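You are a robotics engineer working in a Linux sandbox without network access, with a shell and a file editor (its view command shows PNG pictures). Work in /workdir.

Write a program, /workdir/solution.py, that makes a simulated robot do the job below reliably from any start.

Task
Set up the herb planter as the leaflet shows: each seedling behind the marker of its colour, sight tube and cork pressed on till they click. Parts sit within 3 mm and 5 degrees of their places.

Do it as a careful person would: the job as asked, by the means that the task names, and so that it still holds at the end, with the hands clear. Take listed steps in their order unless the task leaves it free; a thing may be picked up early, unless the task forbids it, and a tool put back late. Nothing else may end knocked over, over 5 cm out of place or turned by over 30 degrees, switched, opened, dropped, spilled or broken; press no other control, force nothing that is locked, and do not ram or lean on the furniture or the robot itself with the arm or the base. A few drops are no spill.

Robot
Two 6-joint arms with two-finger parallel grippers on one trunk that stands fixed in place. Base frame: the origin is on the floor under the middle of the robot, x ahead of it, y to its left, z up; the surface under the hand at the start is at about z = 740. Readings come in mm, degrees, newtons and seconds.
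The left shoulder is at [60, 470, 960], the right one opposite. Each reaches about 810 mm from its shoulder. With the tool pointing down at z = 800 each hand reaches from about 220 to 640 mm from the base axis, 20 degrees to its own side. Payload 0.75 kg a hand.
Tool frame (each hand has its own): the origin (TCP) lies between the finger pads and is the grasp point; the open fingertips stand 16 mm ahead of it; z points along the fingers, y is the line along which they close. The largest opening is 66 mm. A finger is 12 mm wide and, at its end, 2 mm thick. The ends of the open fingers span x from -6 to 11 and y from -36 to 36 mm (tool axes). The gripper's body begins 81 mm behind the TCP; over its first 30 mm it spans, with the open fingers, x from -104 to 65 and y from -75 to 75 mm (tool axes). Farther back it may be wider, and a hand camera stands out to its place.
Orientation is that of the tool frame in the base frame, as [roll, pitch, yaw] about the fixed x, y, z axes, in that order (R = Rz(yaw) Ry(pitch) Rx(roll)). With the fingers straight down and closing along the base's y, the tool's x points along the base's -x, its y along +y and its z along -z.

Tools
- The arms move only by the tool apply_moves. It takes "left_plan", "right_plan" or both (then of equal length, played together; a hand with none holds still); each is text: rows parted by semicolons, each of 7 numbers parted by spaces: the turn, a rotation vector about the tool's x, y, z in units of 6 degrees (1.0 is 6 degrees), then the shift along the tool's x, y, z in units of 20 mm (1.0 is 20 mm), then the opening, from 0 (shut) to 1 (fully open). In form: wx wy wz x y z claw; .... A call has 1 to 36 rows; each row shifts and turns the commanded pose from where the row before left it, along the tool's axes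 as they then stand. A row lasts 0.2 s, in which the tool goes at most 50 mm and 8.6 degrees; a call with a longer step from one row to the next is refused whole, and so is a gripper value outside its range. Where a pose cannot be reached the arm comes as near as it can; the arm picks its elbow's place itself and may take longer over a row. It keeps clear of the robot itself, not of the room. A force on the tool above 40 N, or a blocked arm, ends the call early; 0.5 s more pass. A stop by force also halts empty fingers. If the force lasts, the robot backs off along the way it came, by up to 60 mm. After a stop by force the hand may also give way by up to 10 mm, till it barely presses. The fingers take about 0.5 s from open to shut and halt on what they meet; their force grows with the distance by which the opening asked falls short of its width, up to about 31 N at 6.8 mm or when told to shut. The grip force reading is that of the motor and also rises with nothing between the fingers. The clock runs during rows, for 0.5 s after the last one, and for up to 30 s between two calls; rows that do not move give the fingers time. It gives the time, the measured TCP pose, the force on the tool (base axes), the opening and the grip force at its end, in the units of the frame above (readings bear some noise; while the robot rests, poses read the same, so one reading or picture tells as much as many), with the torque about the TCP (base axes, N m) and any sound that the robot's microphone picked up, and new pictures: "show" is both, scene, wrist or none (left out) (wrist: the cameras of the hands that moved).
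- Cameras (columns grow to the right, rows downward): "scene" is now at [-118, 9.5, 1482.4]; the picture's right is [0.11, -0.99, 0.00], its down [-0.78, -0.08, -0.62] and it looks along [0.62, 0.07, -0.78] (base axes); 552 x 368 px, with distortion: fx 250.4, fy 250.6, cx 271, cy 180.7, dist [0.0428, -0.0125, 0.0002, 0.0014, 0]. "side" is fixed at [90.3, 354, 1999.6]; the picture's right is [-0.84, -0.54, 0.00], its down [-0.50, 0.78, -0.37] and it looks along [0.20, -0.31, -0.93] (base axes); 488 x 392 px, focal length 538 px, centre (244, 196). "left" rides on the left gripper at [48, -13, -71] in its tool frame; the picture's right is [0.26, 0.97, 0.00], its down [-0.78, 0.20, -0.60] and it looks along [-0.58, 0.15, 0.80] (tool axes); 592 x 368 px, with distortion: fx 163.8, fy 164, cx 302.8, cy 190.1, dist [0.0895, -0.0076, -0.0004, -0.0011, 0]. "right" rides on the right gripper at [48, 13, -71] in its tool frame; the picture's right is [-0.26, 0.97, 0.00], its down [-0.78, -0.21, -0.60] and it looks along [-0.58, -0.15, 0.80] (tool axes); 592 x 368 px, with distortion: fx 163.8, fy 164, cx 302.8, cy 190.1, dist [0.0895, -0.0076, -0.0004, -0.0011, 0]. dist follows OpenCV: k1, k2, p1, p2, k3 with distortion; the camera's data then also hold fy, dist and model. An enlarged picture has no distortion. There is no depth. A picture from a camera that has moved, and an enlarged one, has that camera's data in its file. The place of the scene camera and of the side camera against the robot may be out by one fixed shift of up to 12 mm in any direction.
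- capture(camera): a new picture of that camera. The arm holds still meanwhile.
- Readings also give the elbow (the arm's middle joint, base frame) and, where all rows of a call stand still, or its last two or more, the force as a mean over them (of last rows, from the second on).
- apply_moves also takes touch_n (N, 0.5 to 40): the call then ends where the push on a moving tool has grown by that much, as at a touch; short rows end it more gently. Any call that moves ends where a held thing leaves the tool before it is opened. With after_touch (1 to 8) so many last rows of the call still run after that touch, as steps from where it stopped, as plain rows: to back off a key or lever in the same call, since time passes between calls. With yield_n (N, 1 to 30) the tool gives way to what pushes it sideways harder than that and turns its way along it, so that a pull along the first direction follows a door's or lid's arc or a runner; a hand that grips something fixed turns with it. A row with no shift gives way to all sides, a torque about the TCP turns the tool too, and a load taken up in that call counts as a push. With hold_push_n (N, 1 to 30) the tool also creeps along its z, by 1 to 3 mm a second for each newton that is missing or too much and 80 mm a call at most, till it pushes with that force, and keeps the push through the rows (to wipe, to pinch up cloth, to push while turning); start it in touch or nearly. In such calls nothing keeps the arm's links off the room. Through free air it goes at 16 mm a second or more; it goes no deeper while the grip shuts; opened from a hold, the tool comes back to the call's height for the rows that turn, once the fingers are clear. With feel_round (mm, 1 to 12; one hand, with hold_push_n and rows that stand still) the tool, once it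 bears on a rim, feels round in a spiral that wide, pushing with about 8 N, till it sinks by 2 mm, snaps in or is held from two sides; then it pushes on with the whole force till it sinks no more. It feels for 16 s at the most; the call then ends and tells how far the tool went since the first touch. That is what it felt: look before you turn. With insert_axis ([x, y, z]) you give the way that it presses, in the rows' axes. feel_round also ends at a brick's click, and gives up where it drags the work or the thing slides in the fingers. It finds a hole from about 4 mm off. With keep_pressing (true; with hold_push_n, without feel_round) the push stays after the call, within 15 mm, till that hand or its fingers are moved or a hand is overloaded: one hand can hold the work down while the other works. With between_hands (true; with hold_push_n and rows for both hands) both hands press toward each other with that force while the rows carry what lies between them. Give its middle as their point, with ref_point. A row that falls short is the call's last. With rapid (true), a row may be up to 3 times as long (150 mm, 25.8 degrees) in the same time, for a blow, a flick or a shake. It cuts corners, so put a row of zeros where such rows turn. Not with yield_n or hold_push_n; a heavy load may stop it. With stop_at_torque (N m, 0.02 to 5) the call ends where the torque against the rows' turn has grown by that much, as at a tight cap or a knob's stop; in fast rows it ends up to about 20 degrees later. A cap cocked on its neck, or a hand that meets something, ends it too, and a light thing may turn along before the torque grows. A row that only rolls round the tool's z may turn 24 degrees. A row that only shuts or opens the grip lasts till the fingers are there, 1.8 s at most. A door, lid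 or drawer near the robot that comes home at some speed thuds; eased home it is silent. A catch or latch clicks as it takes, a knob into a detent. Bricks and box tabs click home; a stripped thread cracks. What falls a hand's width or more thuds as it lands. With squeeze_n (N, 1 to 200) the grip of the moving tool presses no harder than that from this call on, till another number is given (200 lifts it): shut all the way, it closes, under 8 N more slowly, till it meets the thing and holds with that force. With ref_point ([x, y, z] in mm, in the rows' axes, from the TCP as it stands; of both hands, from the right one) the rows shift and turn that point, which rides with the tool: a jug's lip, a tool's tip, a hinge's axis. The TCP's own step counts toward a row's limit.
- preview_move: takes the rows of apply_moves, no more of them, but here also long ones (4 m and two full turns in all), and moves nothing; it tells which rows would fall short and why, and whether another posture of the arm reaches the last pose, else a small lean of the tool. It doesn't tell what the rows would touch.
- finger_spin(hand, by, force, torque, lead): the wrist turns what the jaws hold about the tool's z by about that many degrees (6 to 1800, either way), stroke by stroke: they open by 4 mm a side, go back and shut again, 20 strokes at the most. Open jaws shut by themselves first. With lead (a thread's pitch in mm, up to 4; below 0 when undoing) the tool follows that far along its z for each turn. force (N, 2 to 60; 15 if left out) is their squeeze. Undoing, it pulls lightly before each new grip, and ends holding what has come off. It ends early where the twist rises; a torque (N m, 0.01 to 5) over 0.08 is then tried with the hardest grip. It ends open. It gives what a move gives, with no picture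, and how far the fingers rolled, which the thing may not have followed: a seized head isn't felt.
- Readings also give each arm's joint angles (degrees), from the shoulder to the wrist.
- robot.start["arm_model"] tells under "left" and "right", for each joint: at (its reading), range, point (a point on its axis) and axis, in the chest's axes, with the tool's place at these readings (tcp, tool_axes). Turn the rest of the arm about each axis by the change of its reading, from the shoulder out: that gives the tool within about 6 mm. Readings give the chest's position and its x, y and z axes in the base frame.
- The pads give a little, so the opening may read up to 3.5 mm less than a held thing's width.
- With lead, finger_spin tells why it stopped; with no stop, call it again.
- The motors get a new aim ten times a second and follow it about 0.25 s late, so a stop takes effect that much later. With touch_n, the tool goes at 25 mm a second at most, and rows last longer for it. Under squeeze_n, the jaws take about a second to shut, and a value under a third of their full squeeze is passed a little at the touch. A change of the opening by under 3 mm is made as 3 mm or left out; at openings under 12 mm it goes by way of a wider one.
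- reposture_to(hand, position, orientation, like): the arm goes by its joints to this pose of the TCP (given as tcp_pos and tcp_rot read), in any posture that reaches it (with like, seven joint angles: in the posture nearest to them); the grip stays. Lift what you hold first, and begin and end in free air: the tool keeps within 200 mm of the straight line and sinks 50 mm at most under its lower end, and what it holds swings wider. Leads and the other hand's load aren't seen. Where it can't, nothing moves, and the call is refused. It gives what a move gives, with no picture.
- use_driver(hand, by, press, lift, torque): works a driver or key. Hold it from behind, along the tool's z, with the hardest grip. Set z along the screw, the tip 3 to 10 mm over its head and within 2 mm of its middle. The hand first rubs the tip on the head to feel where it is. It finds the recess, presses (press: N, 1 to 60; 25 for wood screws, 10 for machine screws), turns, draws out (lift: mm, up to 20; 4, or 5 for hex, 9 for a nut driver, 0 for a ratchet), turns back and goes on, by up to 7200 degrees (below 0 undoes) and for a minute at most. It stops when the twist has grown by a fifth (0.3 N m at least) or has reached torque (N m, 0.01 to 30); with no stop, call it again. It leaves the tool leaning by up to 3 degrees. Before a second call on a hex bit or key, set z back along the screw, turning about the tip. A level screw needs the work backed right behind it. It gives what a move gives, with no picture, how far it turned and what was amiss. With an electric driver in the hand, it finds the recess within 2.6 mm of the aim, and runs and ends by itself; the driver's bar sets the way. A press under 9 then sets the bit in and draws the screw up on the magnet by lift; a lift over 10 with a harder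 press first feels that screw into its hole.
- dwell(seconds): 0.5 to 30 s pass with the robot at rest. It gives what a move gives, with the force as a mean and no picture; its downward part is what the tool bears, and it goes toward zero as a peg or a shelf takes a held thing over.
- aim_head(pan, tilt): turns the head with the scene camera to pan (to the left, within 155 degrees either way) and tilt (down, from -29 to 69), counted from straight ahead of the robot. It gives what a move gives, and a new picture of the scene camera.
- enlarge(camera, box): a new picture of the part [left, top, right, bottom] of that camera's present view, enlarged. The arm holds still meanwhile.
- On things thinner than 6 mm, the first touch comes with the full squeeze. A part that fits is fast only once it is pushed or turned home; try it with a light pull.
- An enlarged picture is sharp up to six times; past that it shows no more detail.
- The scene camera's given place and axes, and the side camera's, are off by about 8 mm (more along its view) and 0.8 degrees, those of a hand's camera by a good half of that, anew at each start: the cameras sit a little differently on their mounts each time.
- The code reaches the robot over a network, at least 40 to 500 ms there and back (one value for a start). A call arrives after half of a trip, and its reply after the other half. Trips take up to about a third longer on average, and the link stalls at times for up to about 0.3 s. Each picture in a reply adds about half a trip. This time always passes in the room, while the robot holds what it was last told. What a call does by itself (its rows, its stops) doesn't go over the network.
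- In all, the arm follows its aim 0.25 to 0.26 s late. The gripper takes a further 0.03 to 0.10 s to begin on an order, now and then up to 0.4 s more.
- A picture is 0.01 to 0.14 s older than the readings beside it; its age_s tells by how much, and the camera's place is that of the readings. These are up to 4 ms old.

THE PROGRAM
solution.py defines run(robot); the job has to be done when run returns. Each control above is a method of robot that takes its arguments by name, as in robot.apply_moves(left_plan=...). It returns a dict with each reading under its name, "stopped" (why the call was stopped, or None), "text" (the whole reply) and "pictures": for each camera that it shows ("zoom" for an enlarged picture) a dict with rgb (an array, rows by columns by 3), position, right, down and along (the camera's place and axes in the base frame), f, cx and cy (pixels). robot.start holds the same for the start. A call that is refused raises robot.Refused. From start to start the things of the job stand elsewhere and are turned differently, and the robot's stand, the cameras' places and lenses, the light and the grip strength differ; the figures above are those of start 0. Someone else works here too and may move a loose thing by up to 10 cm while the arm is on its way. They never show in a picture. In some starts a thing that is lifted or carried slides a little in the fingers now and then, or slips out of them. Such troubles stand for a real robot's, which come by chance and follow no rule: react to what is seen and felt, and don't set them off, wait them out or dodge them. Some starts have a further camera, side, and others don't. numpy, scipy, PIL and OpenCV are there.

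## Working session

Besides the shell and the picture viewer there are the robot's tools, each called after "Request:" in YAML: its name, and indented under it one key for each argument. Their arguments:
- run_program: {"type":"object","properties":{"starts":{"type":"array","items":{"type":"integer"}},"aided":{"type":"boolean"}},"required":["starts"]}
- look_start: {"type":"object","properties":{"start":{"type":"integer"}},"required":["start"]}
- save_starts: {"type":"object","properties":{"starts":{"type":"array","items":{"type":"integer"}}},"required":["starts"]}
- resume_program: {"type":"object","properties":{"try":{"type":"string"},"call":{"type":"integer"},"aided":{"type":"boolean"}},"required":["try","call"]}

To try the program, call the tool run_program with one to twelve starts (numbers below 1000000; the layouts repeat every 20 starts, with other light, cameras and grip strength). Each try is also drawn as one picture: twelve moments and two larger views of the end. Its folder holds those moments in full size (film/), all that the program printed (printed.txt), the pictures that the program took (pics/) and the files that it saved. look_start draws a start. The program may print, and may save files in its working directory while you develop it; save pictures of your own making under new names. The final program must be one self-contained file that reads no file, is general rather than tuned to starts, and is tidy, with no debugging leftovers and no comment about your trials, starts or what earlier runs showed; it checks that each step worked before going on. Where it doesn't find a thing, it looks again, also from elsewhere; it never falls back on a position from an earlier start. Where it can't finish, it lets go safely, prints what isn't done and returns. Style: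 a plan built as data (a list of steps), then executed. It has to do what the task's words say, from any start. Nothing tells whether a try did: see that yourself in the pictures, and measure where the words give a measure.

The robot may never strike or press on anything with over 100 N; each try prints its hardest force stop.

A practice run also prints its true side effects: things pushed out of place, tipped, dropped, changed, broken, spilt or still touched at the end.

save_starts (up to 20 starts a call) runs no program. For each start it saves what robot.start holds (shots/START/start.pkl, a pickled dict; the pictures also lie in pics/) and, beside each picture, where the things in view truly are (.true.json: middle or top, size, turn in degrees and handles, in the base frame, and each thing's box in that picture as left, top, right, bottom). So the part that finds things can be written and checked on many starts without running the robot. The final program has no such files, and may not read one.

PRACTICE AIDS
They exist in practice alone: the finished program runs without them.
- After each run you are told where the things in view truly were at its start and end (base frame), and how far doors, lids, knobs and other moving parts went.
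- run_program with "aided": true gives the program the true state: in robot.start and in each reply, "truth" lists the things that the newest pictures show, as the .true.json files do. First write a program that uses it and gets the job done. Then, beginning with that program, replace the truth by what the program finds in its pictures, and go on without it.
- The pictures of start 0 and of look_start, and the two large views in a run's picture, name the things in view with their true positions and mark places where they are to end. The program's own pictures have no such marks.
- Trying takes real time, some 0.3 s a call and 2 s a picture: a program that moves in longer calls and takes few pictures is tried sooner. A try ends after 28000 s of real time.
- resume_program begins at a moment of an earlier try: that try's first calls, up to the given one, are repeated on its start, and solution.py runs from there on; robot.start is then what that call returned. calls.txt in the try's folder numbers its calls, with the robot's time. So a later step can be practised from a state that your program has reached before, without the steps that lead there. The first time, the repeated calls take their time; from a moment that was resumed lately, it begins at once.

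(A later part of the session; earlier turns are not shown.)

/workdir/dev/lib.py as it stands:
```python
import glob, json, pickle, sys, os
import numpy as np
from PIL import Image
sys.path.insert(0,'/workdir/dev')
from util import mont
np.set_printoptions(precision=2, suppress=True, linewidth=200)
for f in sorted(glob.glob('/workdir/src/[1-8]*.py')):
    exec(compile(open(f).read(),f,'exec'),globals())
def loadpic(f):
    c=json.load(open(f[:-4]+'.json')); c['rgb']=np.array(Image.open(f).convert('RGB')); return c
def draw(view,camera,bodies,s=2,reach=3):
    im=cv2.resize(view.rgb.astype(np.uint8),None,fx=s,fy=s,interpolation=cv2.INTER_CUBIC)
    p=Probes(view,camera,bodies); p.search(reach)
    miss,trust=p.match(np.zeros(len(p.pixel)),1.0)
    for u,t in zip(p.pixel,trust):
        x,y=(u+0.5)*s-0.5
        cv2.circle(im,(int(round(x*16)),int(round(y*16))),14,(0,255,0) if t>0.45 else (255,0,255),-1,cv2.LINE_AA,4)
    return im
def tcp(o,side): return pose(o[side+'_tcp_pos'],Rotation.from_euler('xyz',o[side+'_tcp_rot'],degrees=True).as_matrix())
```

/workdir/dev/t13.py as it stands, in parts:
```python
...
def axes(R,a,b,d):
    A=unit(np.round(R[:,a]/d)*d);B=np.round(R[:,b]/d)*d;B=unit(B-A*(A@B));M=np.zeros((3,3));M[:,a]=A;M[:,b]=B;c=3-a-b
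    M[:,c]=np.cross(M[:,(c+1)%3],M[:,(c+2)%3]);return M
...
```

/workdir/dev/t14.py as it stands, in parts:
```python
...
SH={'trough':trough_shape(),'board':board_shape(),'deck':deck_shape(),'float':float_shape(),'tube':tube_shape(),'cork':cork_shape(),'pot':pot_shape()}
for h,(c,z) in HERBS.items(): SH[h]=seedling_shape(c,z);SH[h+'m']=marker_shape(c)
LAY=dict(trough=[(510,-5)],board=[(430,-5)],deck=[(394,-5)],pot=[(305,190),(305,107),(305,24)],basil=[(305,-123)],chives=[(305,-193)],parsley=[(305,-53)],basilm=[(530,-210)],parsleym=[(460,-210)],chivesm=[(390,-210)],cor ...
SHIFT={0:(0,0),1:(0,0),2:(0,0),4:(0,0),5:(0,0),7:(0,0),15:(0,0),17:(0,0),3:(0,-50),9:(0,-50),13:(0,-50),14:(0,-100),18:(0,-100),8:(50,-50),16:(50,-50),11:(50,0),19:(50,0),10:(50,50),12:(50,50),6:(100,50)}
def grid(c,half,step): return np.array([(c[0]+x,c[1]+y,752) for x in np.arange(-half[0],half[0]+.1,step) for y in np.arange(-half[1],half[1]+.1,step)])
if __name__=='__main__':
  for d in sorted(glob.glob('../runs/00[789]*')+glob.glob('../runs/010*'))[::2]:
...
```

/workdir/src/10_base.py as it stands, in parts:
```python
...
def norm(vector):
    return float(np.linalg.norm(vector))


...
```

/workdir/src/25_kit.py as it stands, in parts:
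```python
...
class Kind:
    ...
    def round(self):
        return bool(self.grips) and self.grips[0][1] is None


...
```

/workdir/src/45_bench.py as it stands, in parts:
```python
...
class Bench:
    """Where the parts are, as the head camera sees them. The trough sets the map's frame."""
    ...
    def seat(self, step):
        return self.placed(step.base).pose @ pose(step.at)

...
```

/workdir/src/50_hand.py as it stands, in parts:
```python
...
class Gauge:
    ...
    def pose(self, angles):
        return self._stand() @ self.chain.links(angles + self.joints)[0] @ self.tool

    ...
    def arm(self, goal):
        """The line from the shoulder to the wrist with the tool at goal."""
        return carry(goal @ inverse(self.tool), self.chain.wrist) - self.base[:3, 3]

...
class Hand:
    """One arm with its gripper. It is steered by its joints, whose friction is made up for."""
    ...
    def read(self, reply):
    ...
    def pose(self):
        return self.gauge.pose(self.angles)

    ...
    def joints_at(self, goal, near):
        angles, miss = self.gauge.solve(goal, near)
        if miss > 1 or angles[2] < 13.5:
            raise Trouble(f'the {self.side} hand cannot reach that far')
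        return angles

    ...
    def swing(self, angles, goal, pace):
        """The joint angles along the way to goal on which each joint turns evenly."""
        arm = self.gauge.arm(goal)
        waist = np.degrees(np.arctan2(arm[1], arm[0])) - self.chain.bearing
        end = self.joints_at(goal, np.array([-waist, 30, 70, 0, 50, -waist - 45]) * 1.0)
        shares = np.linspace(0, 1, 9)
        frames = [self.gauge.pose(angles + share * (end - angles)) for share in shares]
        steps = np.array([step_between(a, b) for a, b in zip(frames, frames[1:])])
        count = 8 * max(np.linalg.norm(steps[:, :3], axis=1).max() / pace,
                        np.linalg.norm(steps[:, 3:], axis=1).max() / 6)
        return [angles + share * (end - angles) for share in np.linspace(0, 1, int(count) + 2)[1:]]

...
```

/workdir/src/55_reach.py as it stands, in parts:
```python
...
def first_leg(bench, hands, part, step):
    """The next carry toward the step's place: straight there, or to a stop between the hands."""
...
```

View /workdir/pics/m.png

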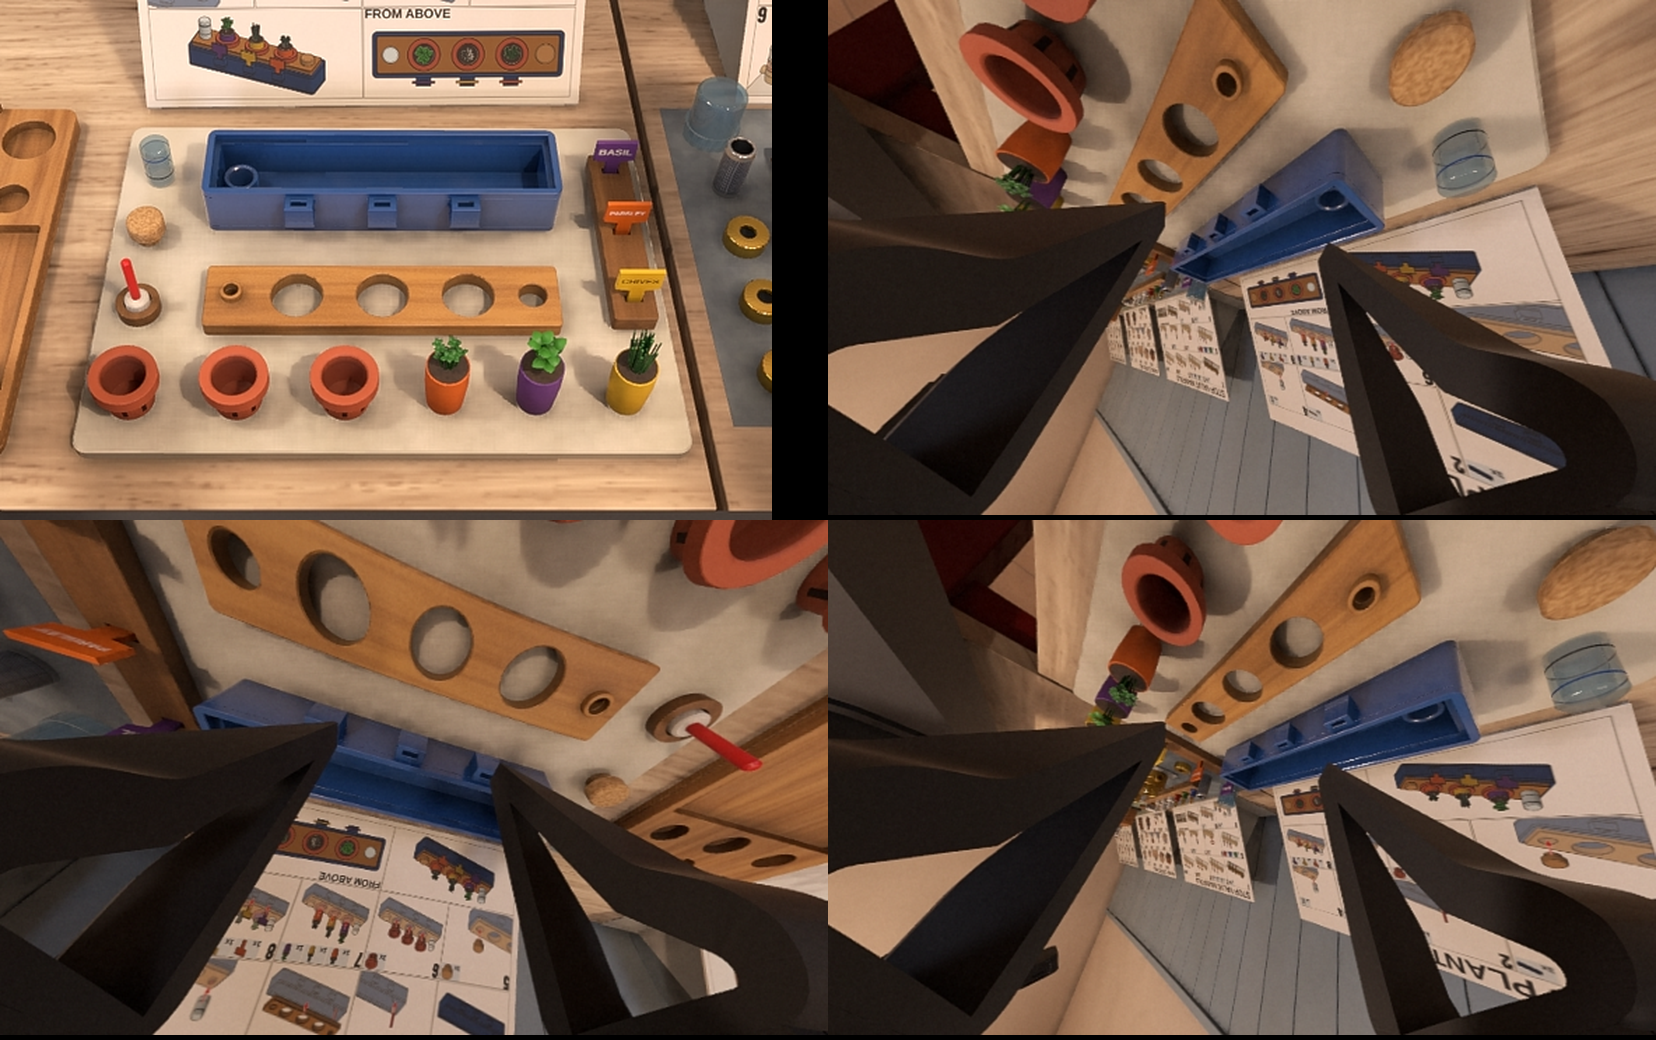

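```bash
cd /workdir && python3 - <<'E'
import re
p='src/50_hand.py';s=open(p).read()
s=s.replace("""        waist = np.degrees(np.arctan2(arm[1], arm[0])) - self.chain.bearing
        end = self.joints_at(goal, np.array([-waist, 30, 70, 0, 50, -waist - 45]) * 1.0)
""","""        waist = np.degrees(np.arctan2(arm[1], arm[0])) * self.chain.axes[0, 2]
        end = self.joints_at(goal, np.array([waist, 30, 70, 0, 50, 0]))
""")
open(p,'w').write(s)
E
cat > dev/t16.py <<'E'
from t14 import *
class R: pass
def world(shift,start=0):
    r=R();r.start=pickle.load(open('/workdir/shots/%d/start.pkl'%start,'rb'))
    b=Bench(r);cnt={}
    for p in b.parts:
        n=p.name.replace(' seedling','').replace(' marker','m');k=cnt.get(n,0);cnt[n]=k+1
        p.pose=pose((*(np.array(LAY[n][k])+shift),752))
    return b,[Hand(r,s) for s in('left','right')]
def desc(T):
    z=T[:3,2];return 'h%.0f t%.0f'%(np.degrees(np.arctan2(-T[0,1],T[1,1])),np.degrees(np.arccos(-z[2])))
if __name__=='__main__':
  for shift in sorted(set(SHIFT.values())):
    b,H=world(shift);print('shift',shift)
    for h in H: h.angles=h.swing(h.angles,h.home,40)[-1]
    for step in PLAN:
        t=time.time()
        for k in range(3):
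            legs=[(first_leg(b,H,p,step),p) for p in b.parts if p.name==step.kind and p.step is None]
            legs=[l for l in legs if l[0]]
            if not legs: print('  ',step.name,'NO WAY');p=[p for p in b.parts if p.name==step.kind and p.step is None][0];p.pose=b.seat(step);p.step=step;break
            leg,p=min(legs,key=lambda l:l[0].cost);h=leg.hand
            A,B=p.pose@leg.take,b.seat(leg.step)@leg.leave
            print('  ',step.name,'->',leg.step.name,leg.step.at if leg.step is not step else '',h.side,'cost %.2f'%leg.cost,desc(A),desc(B),'%.0f %.0f'%(norm(h.gauge.arm(A)),norm(h.gauge.arm(B))),h.swing(h.angles,B,40)[-1].round(),'%.1fs'%(time.time()-t))
            p.pose=b.seat(leg.step)
            if leg.step is step: p.step=step;break
E
cd dev && python3 t16.py
```

```text
shift (0, -100)
   float -> float  left cost 0.43 h-49 t25 h-45 t25 414 551 [45. 50. 60. -0. 45. -0.] 0.2s
   deck -> deck  right cost 0.84 h-0 t20 h-0 t20 479 553 [ 47.  50.  59. -17.  58.  54.] 0.1s
   sight tube -> sight tube  left cost 0.42 h-38 t25 h-45 t25 518 553 [45. 48. 59. -0. 48. -0.] 0.2s
   cork -> cork  right cost 1.50 h24 t40 h28 t40 585 377 [ 28.  24. 114.   0.   1.  -0.] 0.2s
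   basil pot -> basil pot  right cost 0.77 h63 t25 h44 t25 449 541 [44. 47. 65.  0. 44. -0.] 1.1s
   chives pot -> chives pot  right cost 0.76 h66 t25 h39 t25 524 495 [39. 38. 82.  0. 35. -0.] 0.8s
   parsley pot -> parsley pot  right cost 0.94 h58 t15 h48 t15 413 492 [ 32.  36.  83.   6.  47. -20.] 0.4s
   parsley seedling -> parsley seedling  right cost 0.77 h52 t15 h33 t15 350 491 [33. 34. 83.  0. 48. -0.] 0.4s
   basil seedling -> basil seedling  right cost 0.96 h15 t35 h44 t35 252 508 [44. 41. 77.  0. 27. -0.] 0.4s
   chives seedling -> chives seedling  right cost 0.72 h36 t20 h54 t20 235 517 [ 37.  40.  74.   8.  47. -21.] 0.4s
   basil marker -> basil marker  right cost 0.44 h-0 t25 h-0 t25 416 542 [ 54.  47.  64. -24.  56.  65.] 0.3s
   chives marker -> chives marker  right cost 0.42 h-0 t25 h-0 t25 292 487 [ 49.  36.  84. -26.  46.  65.] 0.2s
   parsley marker -> parsley marker  right cost 0.42 h-0 t25 h-0 t25 352 437 [ 43.  28.  99. -28.  37.  63.] 0.2s
shift (0, -50)
   float -> float  left cost 0.40 h-45 t25 h-42 t25 378 517 [42. 42. 74. -0. 38. -0.] 0.2s
   deck -> deck  right cost 1.43 h-0 t25 h-0 t25 513 579 [ 51.  58.  45. -22.  62.  59.] 0.2s
   sight tube -> sight tube  left cost 0.39 h-34 t25 h-42 t25 488 519 [42. 40. 73. -0. 42. -0.] 0.3s
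   cork -> stop (np.float64(-45.0), np.float64(70.0), np.float64(0.0)) left cost 3.11 h-39 t25 h-54 t25 430 471 [54. 40. 89. -0. 27. -0.] 11.8s
   cork -> cork  right cost 0.71 h56 t20 h33 t20 514 470 [33. 33. 90.  0. 38. -0.] 12.0s
   basil pot -> basil pot  right cost 0.83 h65 t30 h47 t30 477 559 [47. 52. 56.  0. 42. -0.] 0.8s
   chives pot -> chives pot  right cost 0.81 h68 t30 h43 t30 554 510 [43. 42. 77.  0. 32. -0.] 0.5s
   parsley pot -> parsley pot  right cost 0.94 h61 t15 h52 t15 456 520 [ 36.  41.  73.   5.  52. -19.] 0.2s
   parsley seedling -> parsley seedling  right cost 0.76 h56 t15 h37 t15 391 520 [37. 40. 73.  0. 52. -0.] 0.2s
   basil seedling -> basil seedling  left cost 1.11 h-69 t35 h-60 t35 568 527 [ 42.  45.  70.  19.  33. -32.] 0.2s
   chives seedling -> chives seedling  right cost 0.74 h43 t20 h43 t20 266 546 [43. 46. 62.  0. 52. -0.] 0.2s
   basil marker -> basil marker  right cost 0.64 h-0 t30 h-0 t30 423 573 [ 58.  55.  49. -29.  62.  69.] 0.3s
   chives marker -> chives marker  right cost 0.42 h-0 t25 h-0 t25 322 526 [ 53.  43.  71. -25.  53.  66.] 0.3s
   parsley marker -> parsley marker  right cost 0.42 h-0 t25 h-0 t25 378 472 [ 47.  34.  89. -27.  43.  65.] 0.3s
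shift (0, 0)
   float -> float  left cost 0.40 h-40 t25 h-38 t25 344 485 [38. 37. 85. -0. 33. -0.] 0.2s
   deck -> deck  left cost 1.24 h-0 t25 h-0 t25 504 571 [ 51.  56.  50. -22.  60.  59.] 0.2s
   sight tube -> sight tube  left cost 0.39 h-30 t25 h-38 t25 461 488 [38. 34. 84. -0. 37. -0.] 0.2s
   cork -> stop (np.float64(-45.0), np.float64(70.0), np.float64(0.0)) left cost 3.13 h-34 t25 h-51 t25 401 432 [ 51.  34. 100.  -0.  21.  -0.] 9.2s
   cork -> cork  right cost 0.73 h59 t25 h37 t25 539 481 [37. 35. 86.  0. 33. -0.] 9.4s
   basil pot -> basil pot  left cost 0.94 h-61 t20 h-57 t20 439 541 [ 40.  46.  65.   7.  50. -21.] 0.9s
   chives pot -> chives pot  right cost 0.80 h67 t30 h46 t30 523 545 [46. 49. 63.  0. 38. -0.] 0.6s
   parsley pot -> parsley pot  right cost 1.16 h70 t40 h56 t40 570 471 [ 37.  37.  89.  40.  19. -53.] 0.3s
   parsley seedling -> parsley seedling  right cost 0.76 h60 t20 h41 t20 415 533 [41. 43. 68.  0. 49. -0.] 0.5s
   basil seedling -> basil seedling  left cost 0.78 h-68 t25 h-57 t25 555 525 [ 39.  42.  71.  11.  43. -24.] 0.5s
   chives seedling -> chives seedling  right cost 0.91 h49 t25 h46 t25 284 563 [46. 51. 54.  0. 50. -0.] 0.4s
   basil marker -> basil marker  right cost 2.13 h-0 t50 h-0 t50 405 588 [ 65.  65.  39. -52.  62.  85.] 0.4s
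   chives marker -> chives marker  right cost 0.48 h-0 t30 h-0 t30 345 556 [ 57.  51.  58. -30.  57.  70.] 0.4s
   parsley marker -> parsley marker  right cost 0.42 h-0 t25 h-0 t25 408 510 [ 51.  40.  77. -26.  50.  66.] 0.2s
shift (50, -50)
   float -> float  left cost 0.44 h-41 t30 h-39 t30 397 538 [39. 48. 66. -0. 36. -0.] 0.1s
   deck -> stop (np.float64(-45.0), np.float64(70.0), np.float64(0.0)) left cost 4.50 h-0 t20 h-0 t20 582 519 [ 54.  48.  73. -22.  49.  67.] 1.4s
   deck -> deck  right cost 1.07 h-0 t20 h-0 t20 544 575 [ 41.  56.  48. -15.  62.  47.] 1.6s
   sight tube -> sight tube  left cost 0.44 h-32 t25 h-39 t25 530 557 [39. 49. 57. -0. 49. -0.] 0.2s
   cork -> stop (np.float64(-45.0), np.float64(70.0), np.float64(0.0)) left cost 3.12 h-35 t25 h-50 t25 470 502 [50. 44. 79. -0. 31. -0.] 11.4s
   cork -> cork  right cost 0.72 h52 t20 h30 t20 543 512 [30. 40. 76.  0. 44. -0.] 11.6s
   basil pot -> basil pot  right cost 1.14 h46 t40 h44 t40 476 563 [44. 55. 55.  0. 30. -0.] 0.6s
   chives pot -> chives pot  right cost 0.88 h64 t35 h40 t35 558 531 [40. 47. 69.  0. 30. -0.] 0.4s
   parsley pot -> parsley pot  right cost 0.99 h56 t20 h50 t20 464 543 [ 33.  47.  64.   7.  51. -21.] 0.2s
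   parsley seedling -> parsley seedling  right cost 0.79 h51 t20 h35 t20 402 542 [35. 45. 64.  0. 51. -0.] 0.2s
   basil seedling -> basil seedling  right cost 1.11 h15 t40 h44 t40 310 563 [44. 54. 54.  0. 32. -0.] 0.2s
   chives seedling -> chives seedling  right cost 0.85 h38 t30 h25 t30 269 553 [ 42.  49.  59. -13.  43.  25.] 0.2s
   basil marker -> basil marker  right cost 1.18 h-0 t40 h-0 t40 439 582 [ 56.  60.  43. -39.  58.  72.] 0.3s
   chives marker -> chives marker  right cost 0.46 h-0 t30 h-0 t30 347 546 [ 50.  49.  63. -29.  52.  64.] 0.2s
   parsley marker -> parsley marker  right cost 0.42 h-0 t25 h-0 t25 420 507 [ 43.  40.  77. -24.  46.  57.] 0.2s
shift (50, 0)
   float -> float  left cost 0.41 h-36 t25 h-35 t25 384 525 [35. 44. 71. -0. 40. -0.] 0.1s
   deck -> stop (np.float64(-45.0), np.float64(70.0), np.float64(0.0)) left cost 5.83 h-0 t15 h-0 t15 551 491 [ 49.  43.  83. -16.  46.  59.] 1.0s
   deck -> deck  right cost 2.80 h-0 t30 h-0 t30 569 585 [ 47.  61.  41. -25.  59.  57.] 1.1s
   sight tube -> sight tube  left cost 0.40 h-28 t25 h-35 t25 505 528 [35. 42. 70. -0. 43. -0.] 0.2s
   cork -> stop (np.float64(-45.0), np.float64(70.0), np.float64(0.0)) left cost 3.20 h-31 t25 h-47 t25 443 464 [47. 38. 91. -0. 25. -0.] 10.7s
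   cork -> cork  right cost 0.79 h55 t25 h34 t25 566 521 [34. 43. 73.  0. 40. -0.] 10.9s
   basil pot -> basil pot  left cost 1.20 h-57 t25 h-54 t25 447 562 [ 37.  52.  55.   9.  50. -22.] 0.7s
   chives pot -> chives pot  right cost 0.93 h63 t35 h43 t35 528 564 [43. 54. 54.  0. 37. -0.] 0.6s
   parsley pot -> parsley pot  right cost 1.57 h66 t45 h53 t45 575 496 [ 34.  43.  81.  48.  18. -61.] 0.2s
   parsley seedling -> parsley seedling  right cost 0.92 h55 t25 h38 t25 424 553 [38. 48. 59.  0. 47. -0.] 0.2s
   basil seedling -> basil seedling  left cost 0.96 h-64 t35 h-9 t35 543 545 [ 45.  48.  63. -30.  43.  54.] 0.2s
   chives seedling -> chives seedling  right cost 1.15 h43 t40 h28 t40 270 555 [ 47.  52.  58. -22.  33.  33.] 0.2s
   basil marker -> basil marker  right cost 3.83 h5 t55 h5 t55 428 593 [ 61.  68.  35. -56.  55.  82.] 0.2s
   chives marker -> chives marker  right cost 0.71 h-0 t35 h-0 t35 368 575 [ 54.  57.  48. -33.  58.  68.] 0.2s
   parsley marker -> parsley marker  right cost 0.43 h-0 t25 h-0 t25 447 543 [ 47.  47.  64. -23.  54.  58.] 0.2s
shift (50, 50)
   float -> float  left cost 0.41 h-31 t25 h-31 t25 356 498 [31. 39. 81. -0. 35. -0.] 0.2s
   deck -> deck  left cost 1.21 h-0 t25 h-0 t25 490 569 [ 43.  55.  51. -20.  57.  52.] 0.2s
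   sight tube -> sight tube  left cost 0.39 h-23 t25 h-31 t25 484 501 [31. 37. 80. -0. 39. -0.] 0.3s
   cork -> stop (np.float64(0.0), np.float64(-20.0), np.float64(0.0)) left cost 3.31 h-26 t25 h-32 t25 419 528 [ 49.  49.  70. -12.  38.  25.] 10.5s
   cork -> cork  right cost 0.82 h50 t25 h38 t25 562 550 [38. 49. 61.  0. 46. -0.] 10.7s
   basil pot -> basil pot  left cost 1.04 h-53 t20 h-50 t20 424 549 [ 33.  48.  61.   7.  52. -20.] 1.0s
   chives pot -> chives pot  left cost 0.88 h-47 t30 h-55 t30 326 558 [ 38.  52.  57.  13.  43. -25.] 0.4s
   parsley pot -> parsley pot  left cost 1.29 h-38 t40 h-45 t40 240 569 [45. 57. 51. -0. 32. -0.] 0.3s
   parsley seedling -> parsley seedling  left cost 0.99 h-58 t40 h-45 t40 423 570 [45. 56. 51. -0. 34. -0.] 0.2s
   basil seedling -> basil seedling  left cost 0.83 h-61 t25 h-65 t25 531 543 [ 31.  46.  64.  18.  51. -44.] 0.2s
   chives seedling -> chives seedling  left cost 0.95 h-64 t35 h-25 t35 561 543 [ 44.  48.  64. -18.  36.  30.] 0.2s
   basil marker -> stop (-44.5, -70.0, 26) right cost 3.77 h-0 t30 h-0 t30 519 569 [ 52.  54.  51. -28.  58.  63.] 1.5s
   basil marker -> basil marker  left cost 1.18 h-0 t45 h-0 t45 583 470 [ 49.  39.  90. -63.  37.  97.] 1.8s
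   chives marker -> chives marker  right cost 1.87 h-0 t55 h-0 t55 376 588 [ 61.  67.  39. -58.  58.  87.] 0.4s
   parsley marker -> parsley marker  right cost 0.56 h-0 t35 h-0 t35 453 559 [ 53.  53.  57. -35.  53.  70.] 0.4s
shift (100, 50)
   float -> float  left cost 0.42 h-28 t25 h-29 t25 400 541 [29. 47. 65. -0. 43. -0.] 0.2s
   deck NO WAY
   sight tube -> sight tube  left cost 0.41 h-21 t25 h-29 t25 530 544 [29. 45. 64. -0. 46. -0.] 0.3s
   cork -> stop (np.float64(0.0), np.float64(-20.0), np.float64(0.0)) left cost 3.57 h-24 t25 h-28 t25 464 563 [ 46.  57.  55. -10.  45.  23.] 6.4s
   cork -> cork  right cost 1.06 h46 t35 h35 t35 563 557 [35. 52. 58.  0. 35. -0.] 6.5s
   basil pot -> basil pot  left cost 1.56 h-42 t35 h-63 t35 346 555 [ 27.  52.  58.  29.  44. -53.] 0.6s
   chives pot -> chives pot  left cost 1.26 h-49 t35 h-38 t35 405 576 [38. 58. 47. -0. 40. -0.] 0.2s
   parsley pot -> parsley pot  left cost 2.55 h-4 t45 h-42 t45 296 592 [42. 65. 36. -0. 34. -0.] 0.1s
   parsley seedling -> parsley seedling  right cost 1.46 h24 t40 h39 t40 469 574 [39. 57. 48.  0. 35. -0.] 0.1s
   basil seedling -> basil seedling  left cost 0.94 h-58 t35 h-3 t35 524 556 [ 39.  51.  58. -28.  45.  52.] 0.1s
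   chives seedling -> chives seedling  left cost 1.22 h-61 t45 h-23 t45 555 554 [ 42.  53.  59. -29.  28.  40.] 0.1s
   basil marker -> stop (-44.5, -70.0, 26) right cost 5.55 h-0 t40 h-0 t40 535 580 [ 50.  60.  45. -38.  54.  67.] 1.1s
   basil marker -> basil marker  left cost 2.45 h-0 t60 h-0 t60 592 481 [ 48.  45.  86. -91.  40. 120.] 1.3sTraceback (most recent call last):
  File "/workdir/dev/t16.py", line 24, in <module>
    print('  ',step.name,'->',leg.step.name,leg.step.at if leg.step is not step else '',h.side,'cost %.2f'%leg.cost,desc(A),desc(B),'%.0f %.0f'%(norm(h.gauge.arm(A)),norm(h.gauge.arm(B))),h.swing(h.angles,B,40)[-1].round(),'%.1fs'%(time.time()-t))
                                                                                                                                                                                            ~~~~~~~^^^^^^^^^^^^^^^
  File "/workdir/src/50_hand.py", line 144, in swing
    end = self.joints_at(goal, np.array([waist, 30, 70, 0, 50, 0]))
  File "/workdir/src/50_hand.py", line 129, in joints_at
    raise Trouble(f'the {self.side} hand cannot reach that far')
lib.Trouble: the right hand cannot reach that far
```

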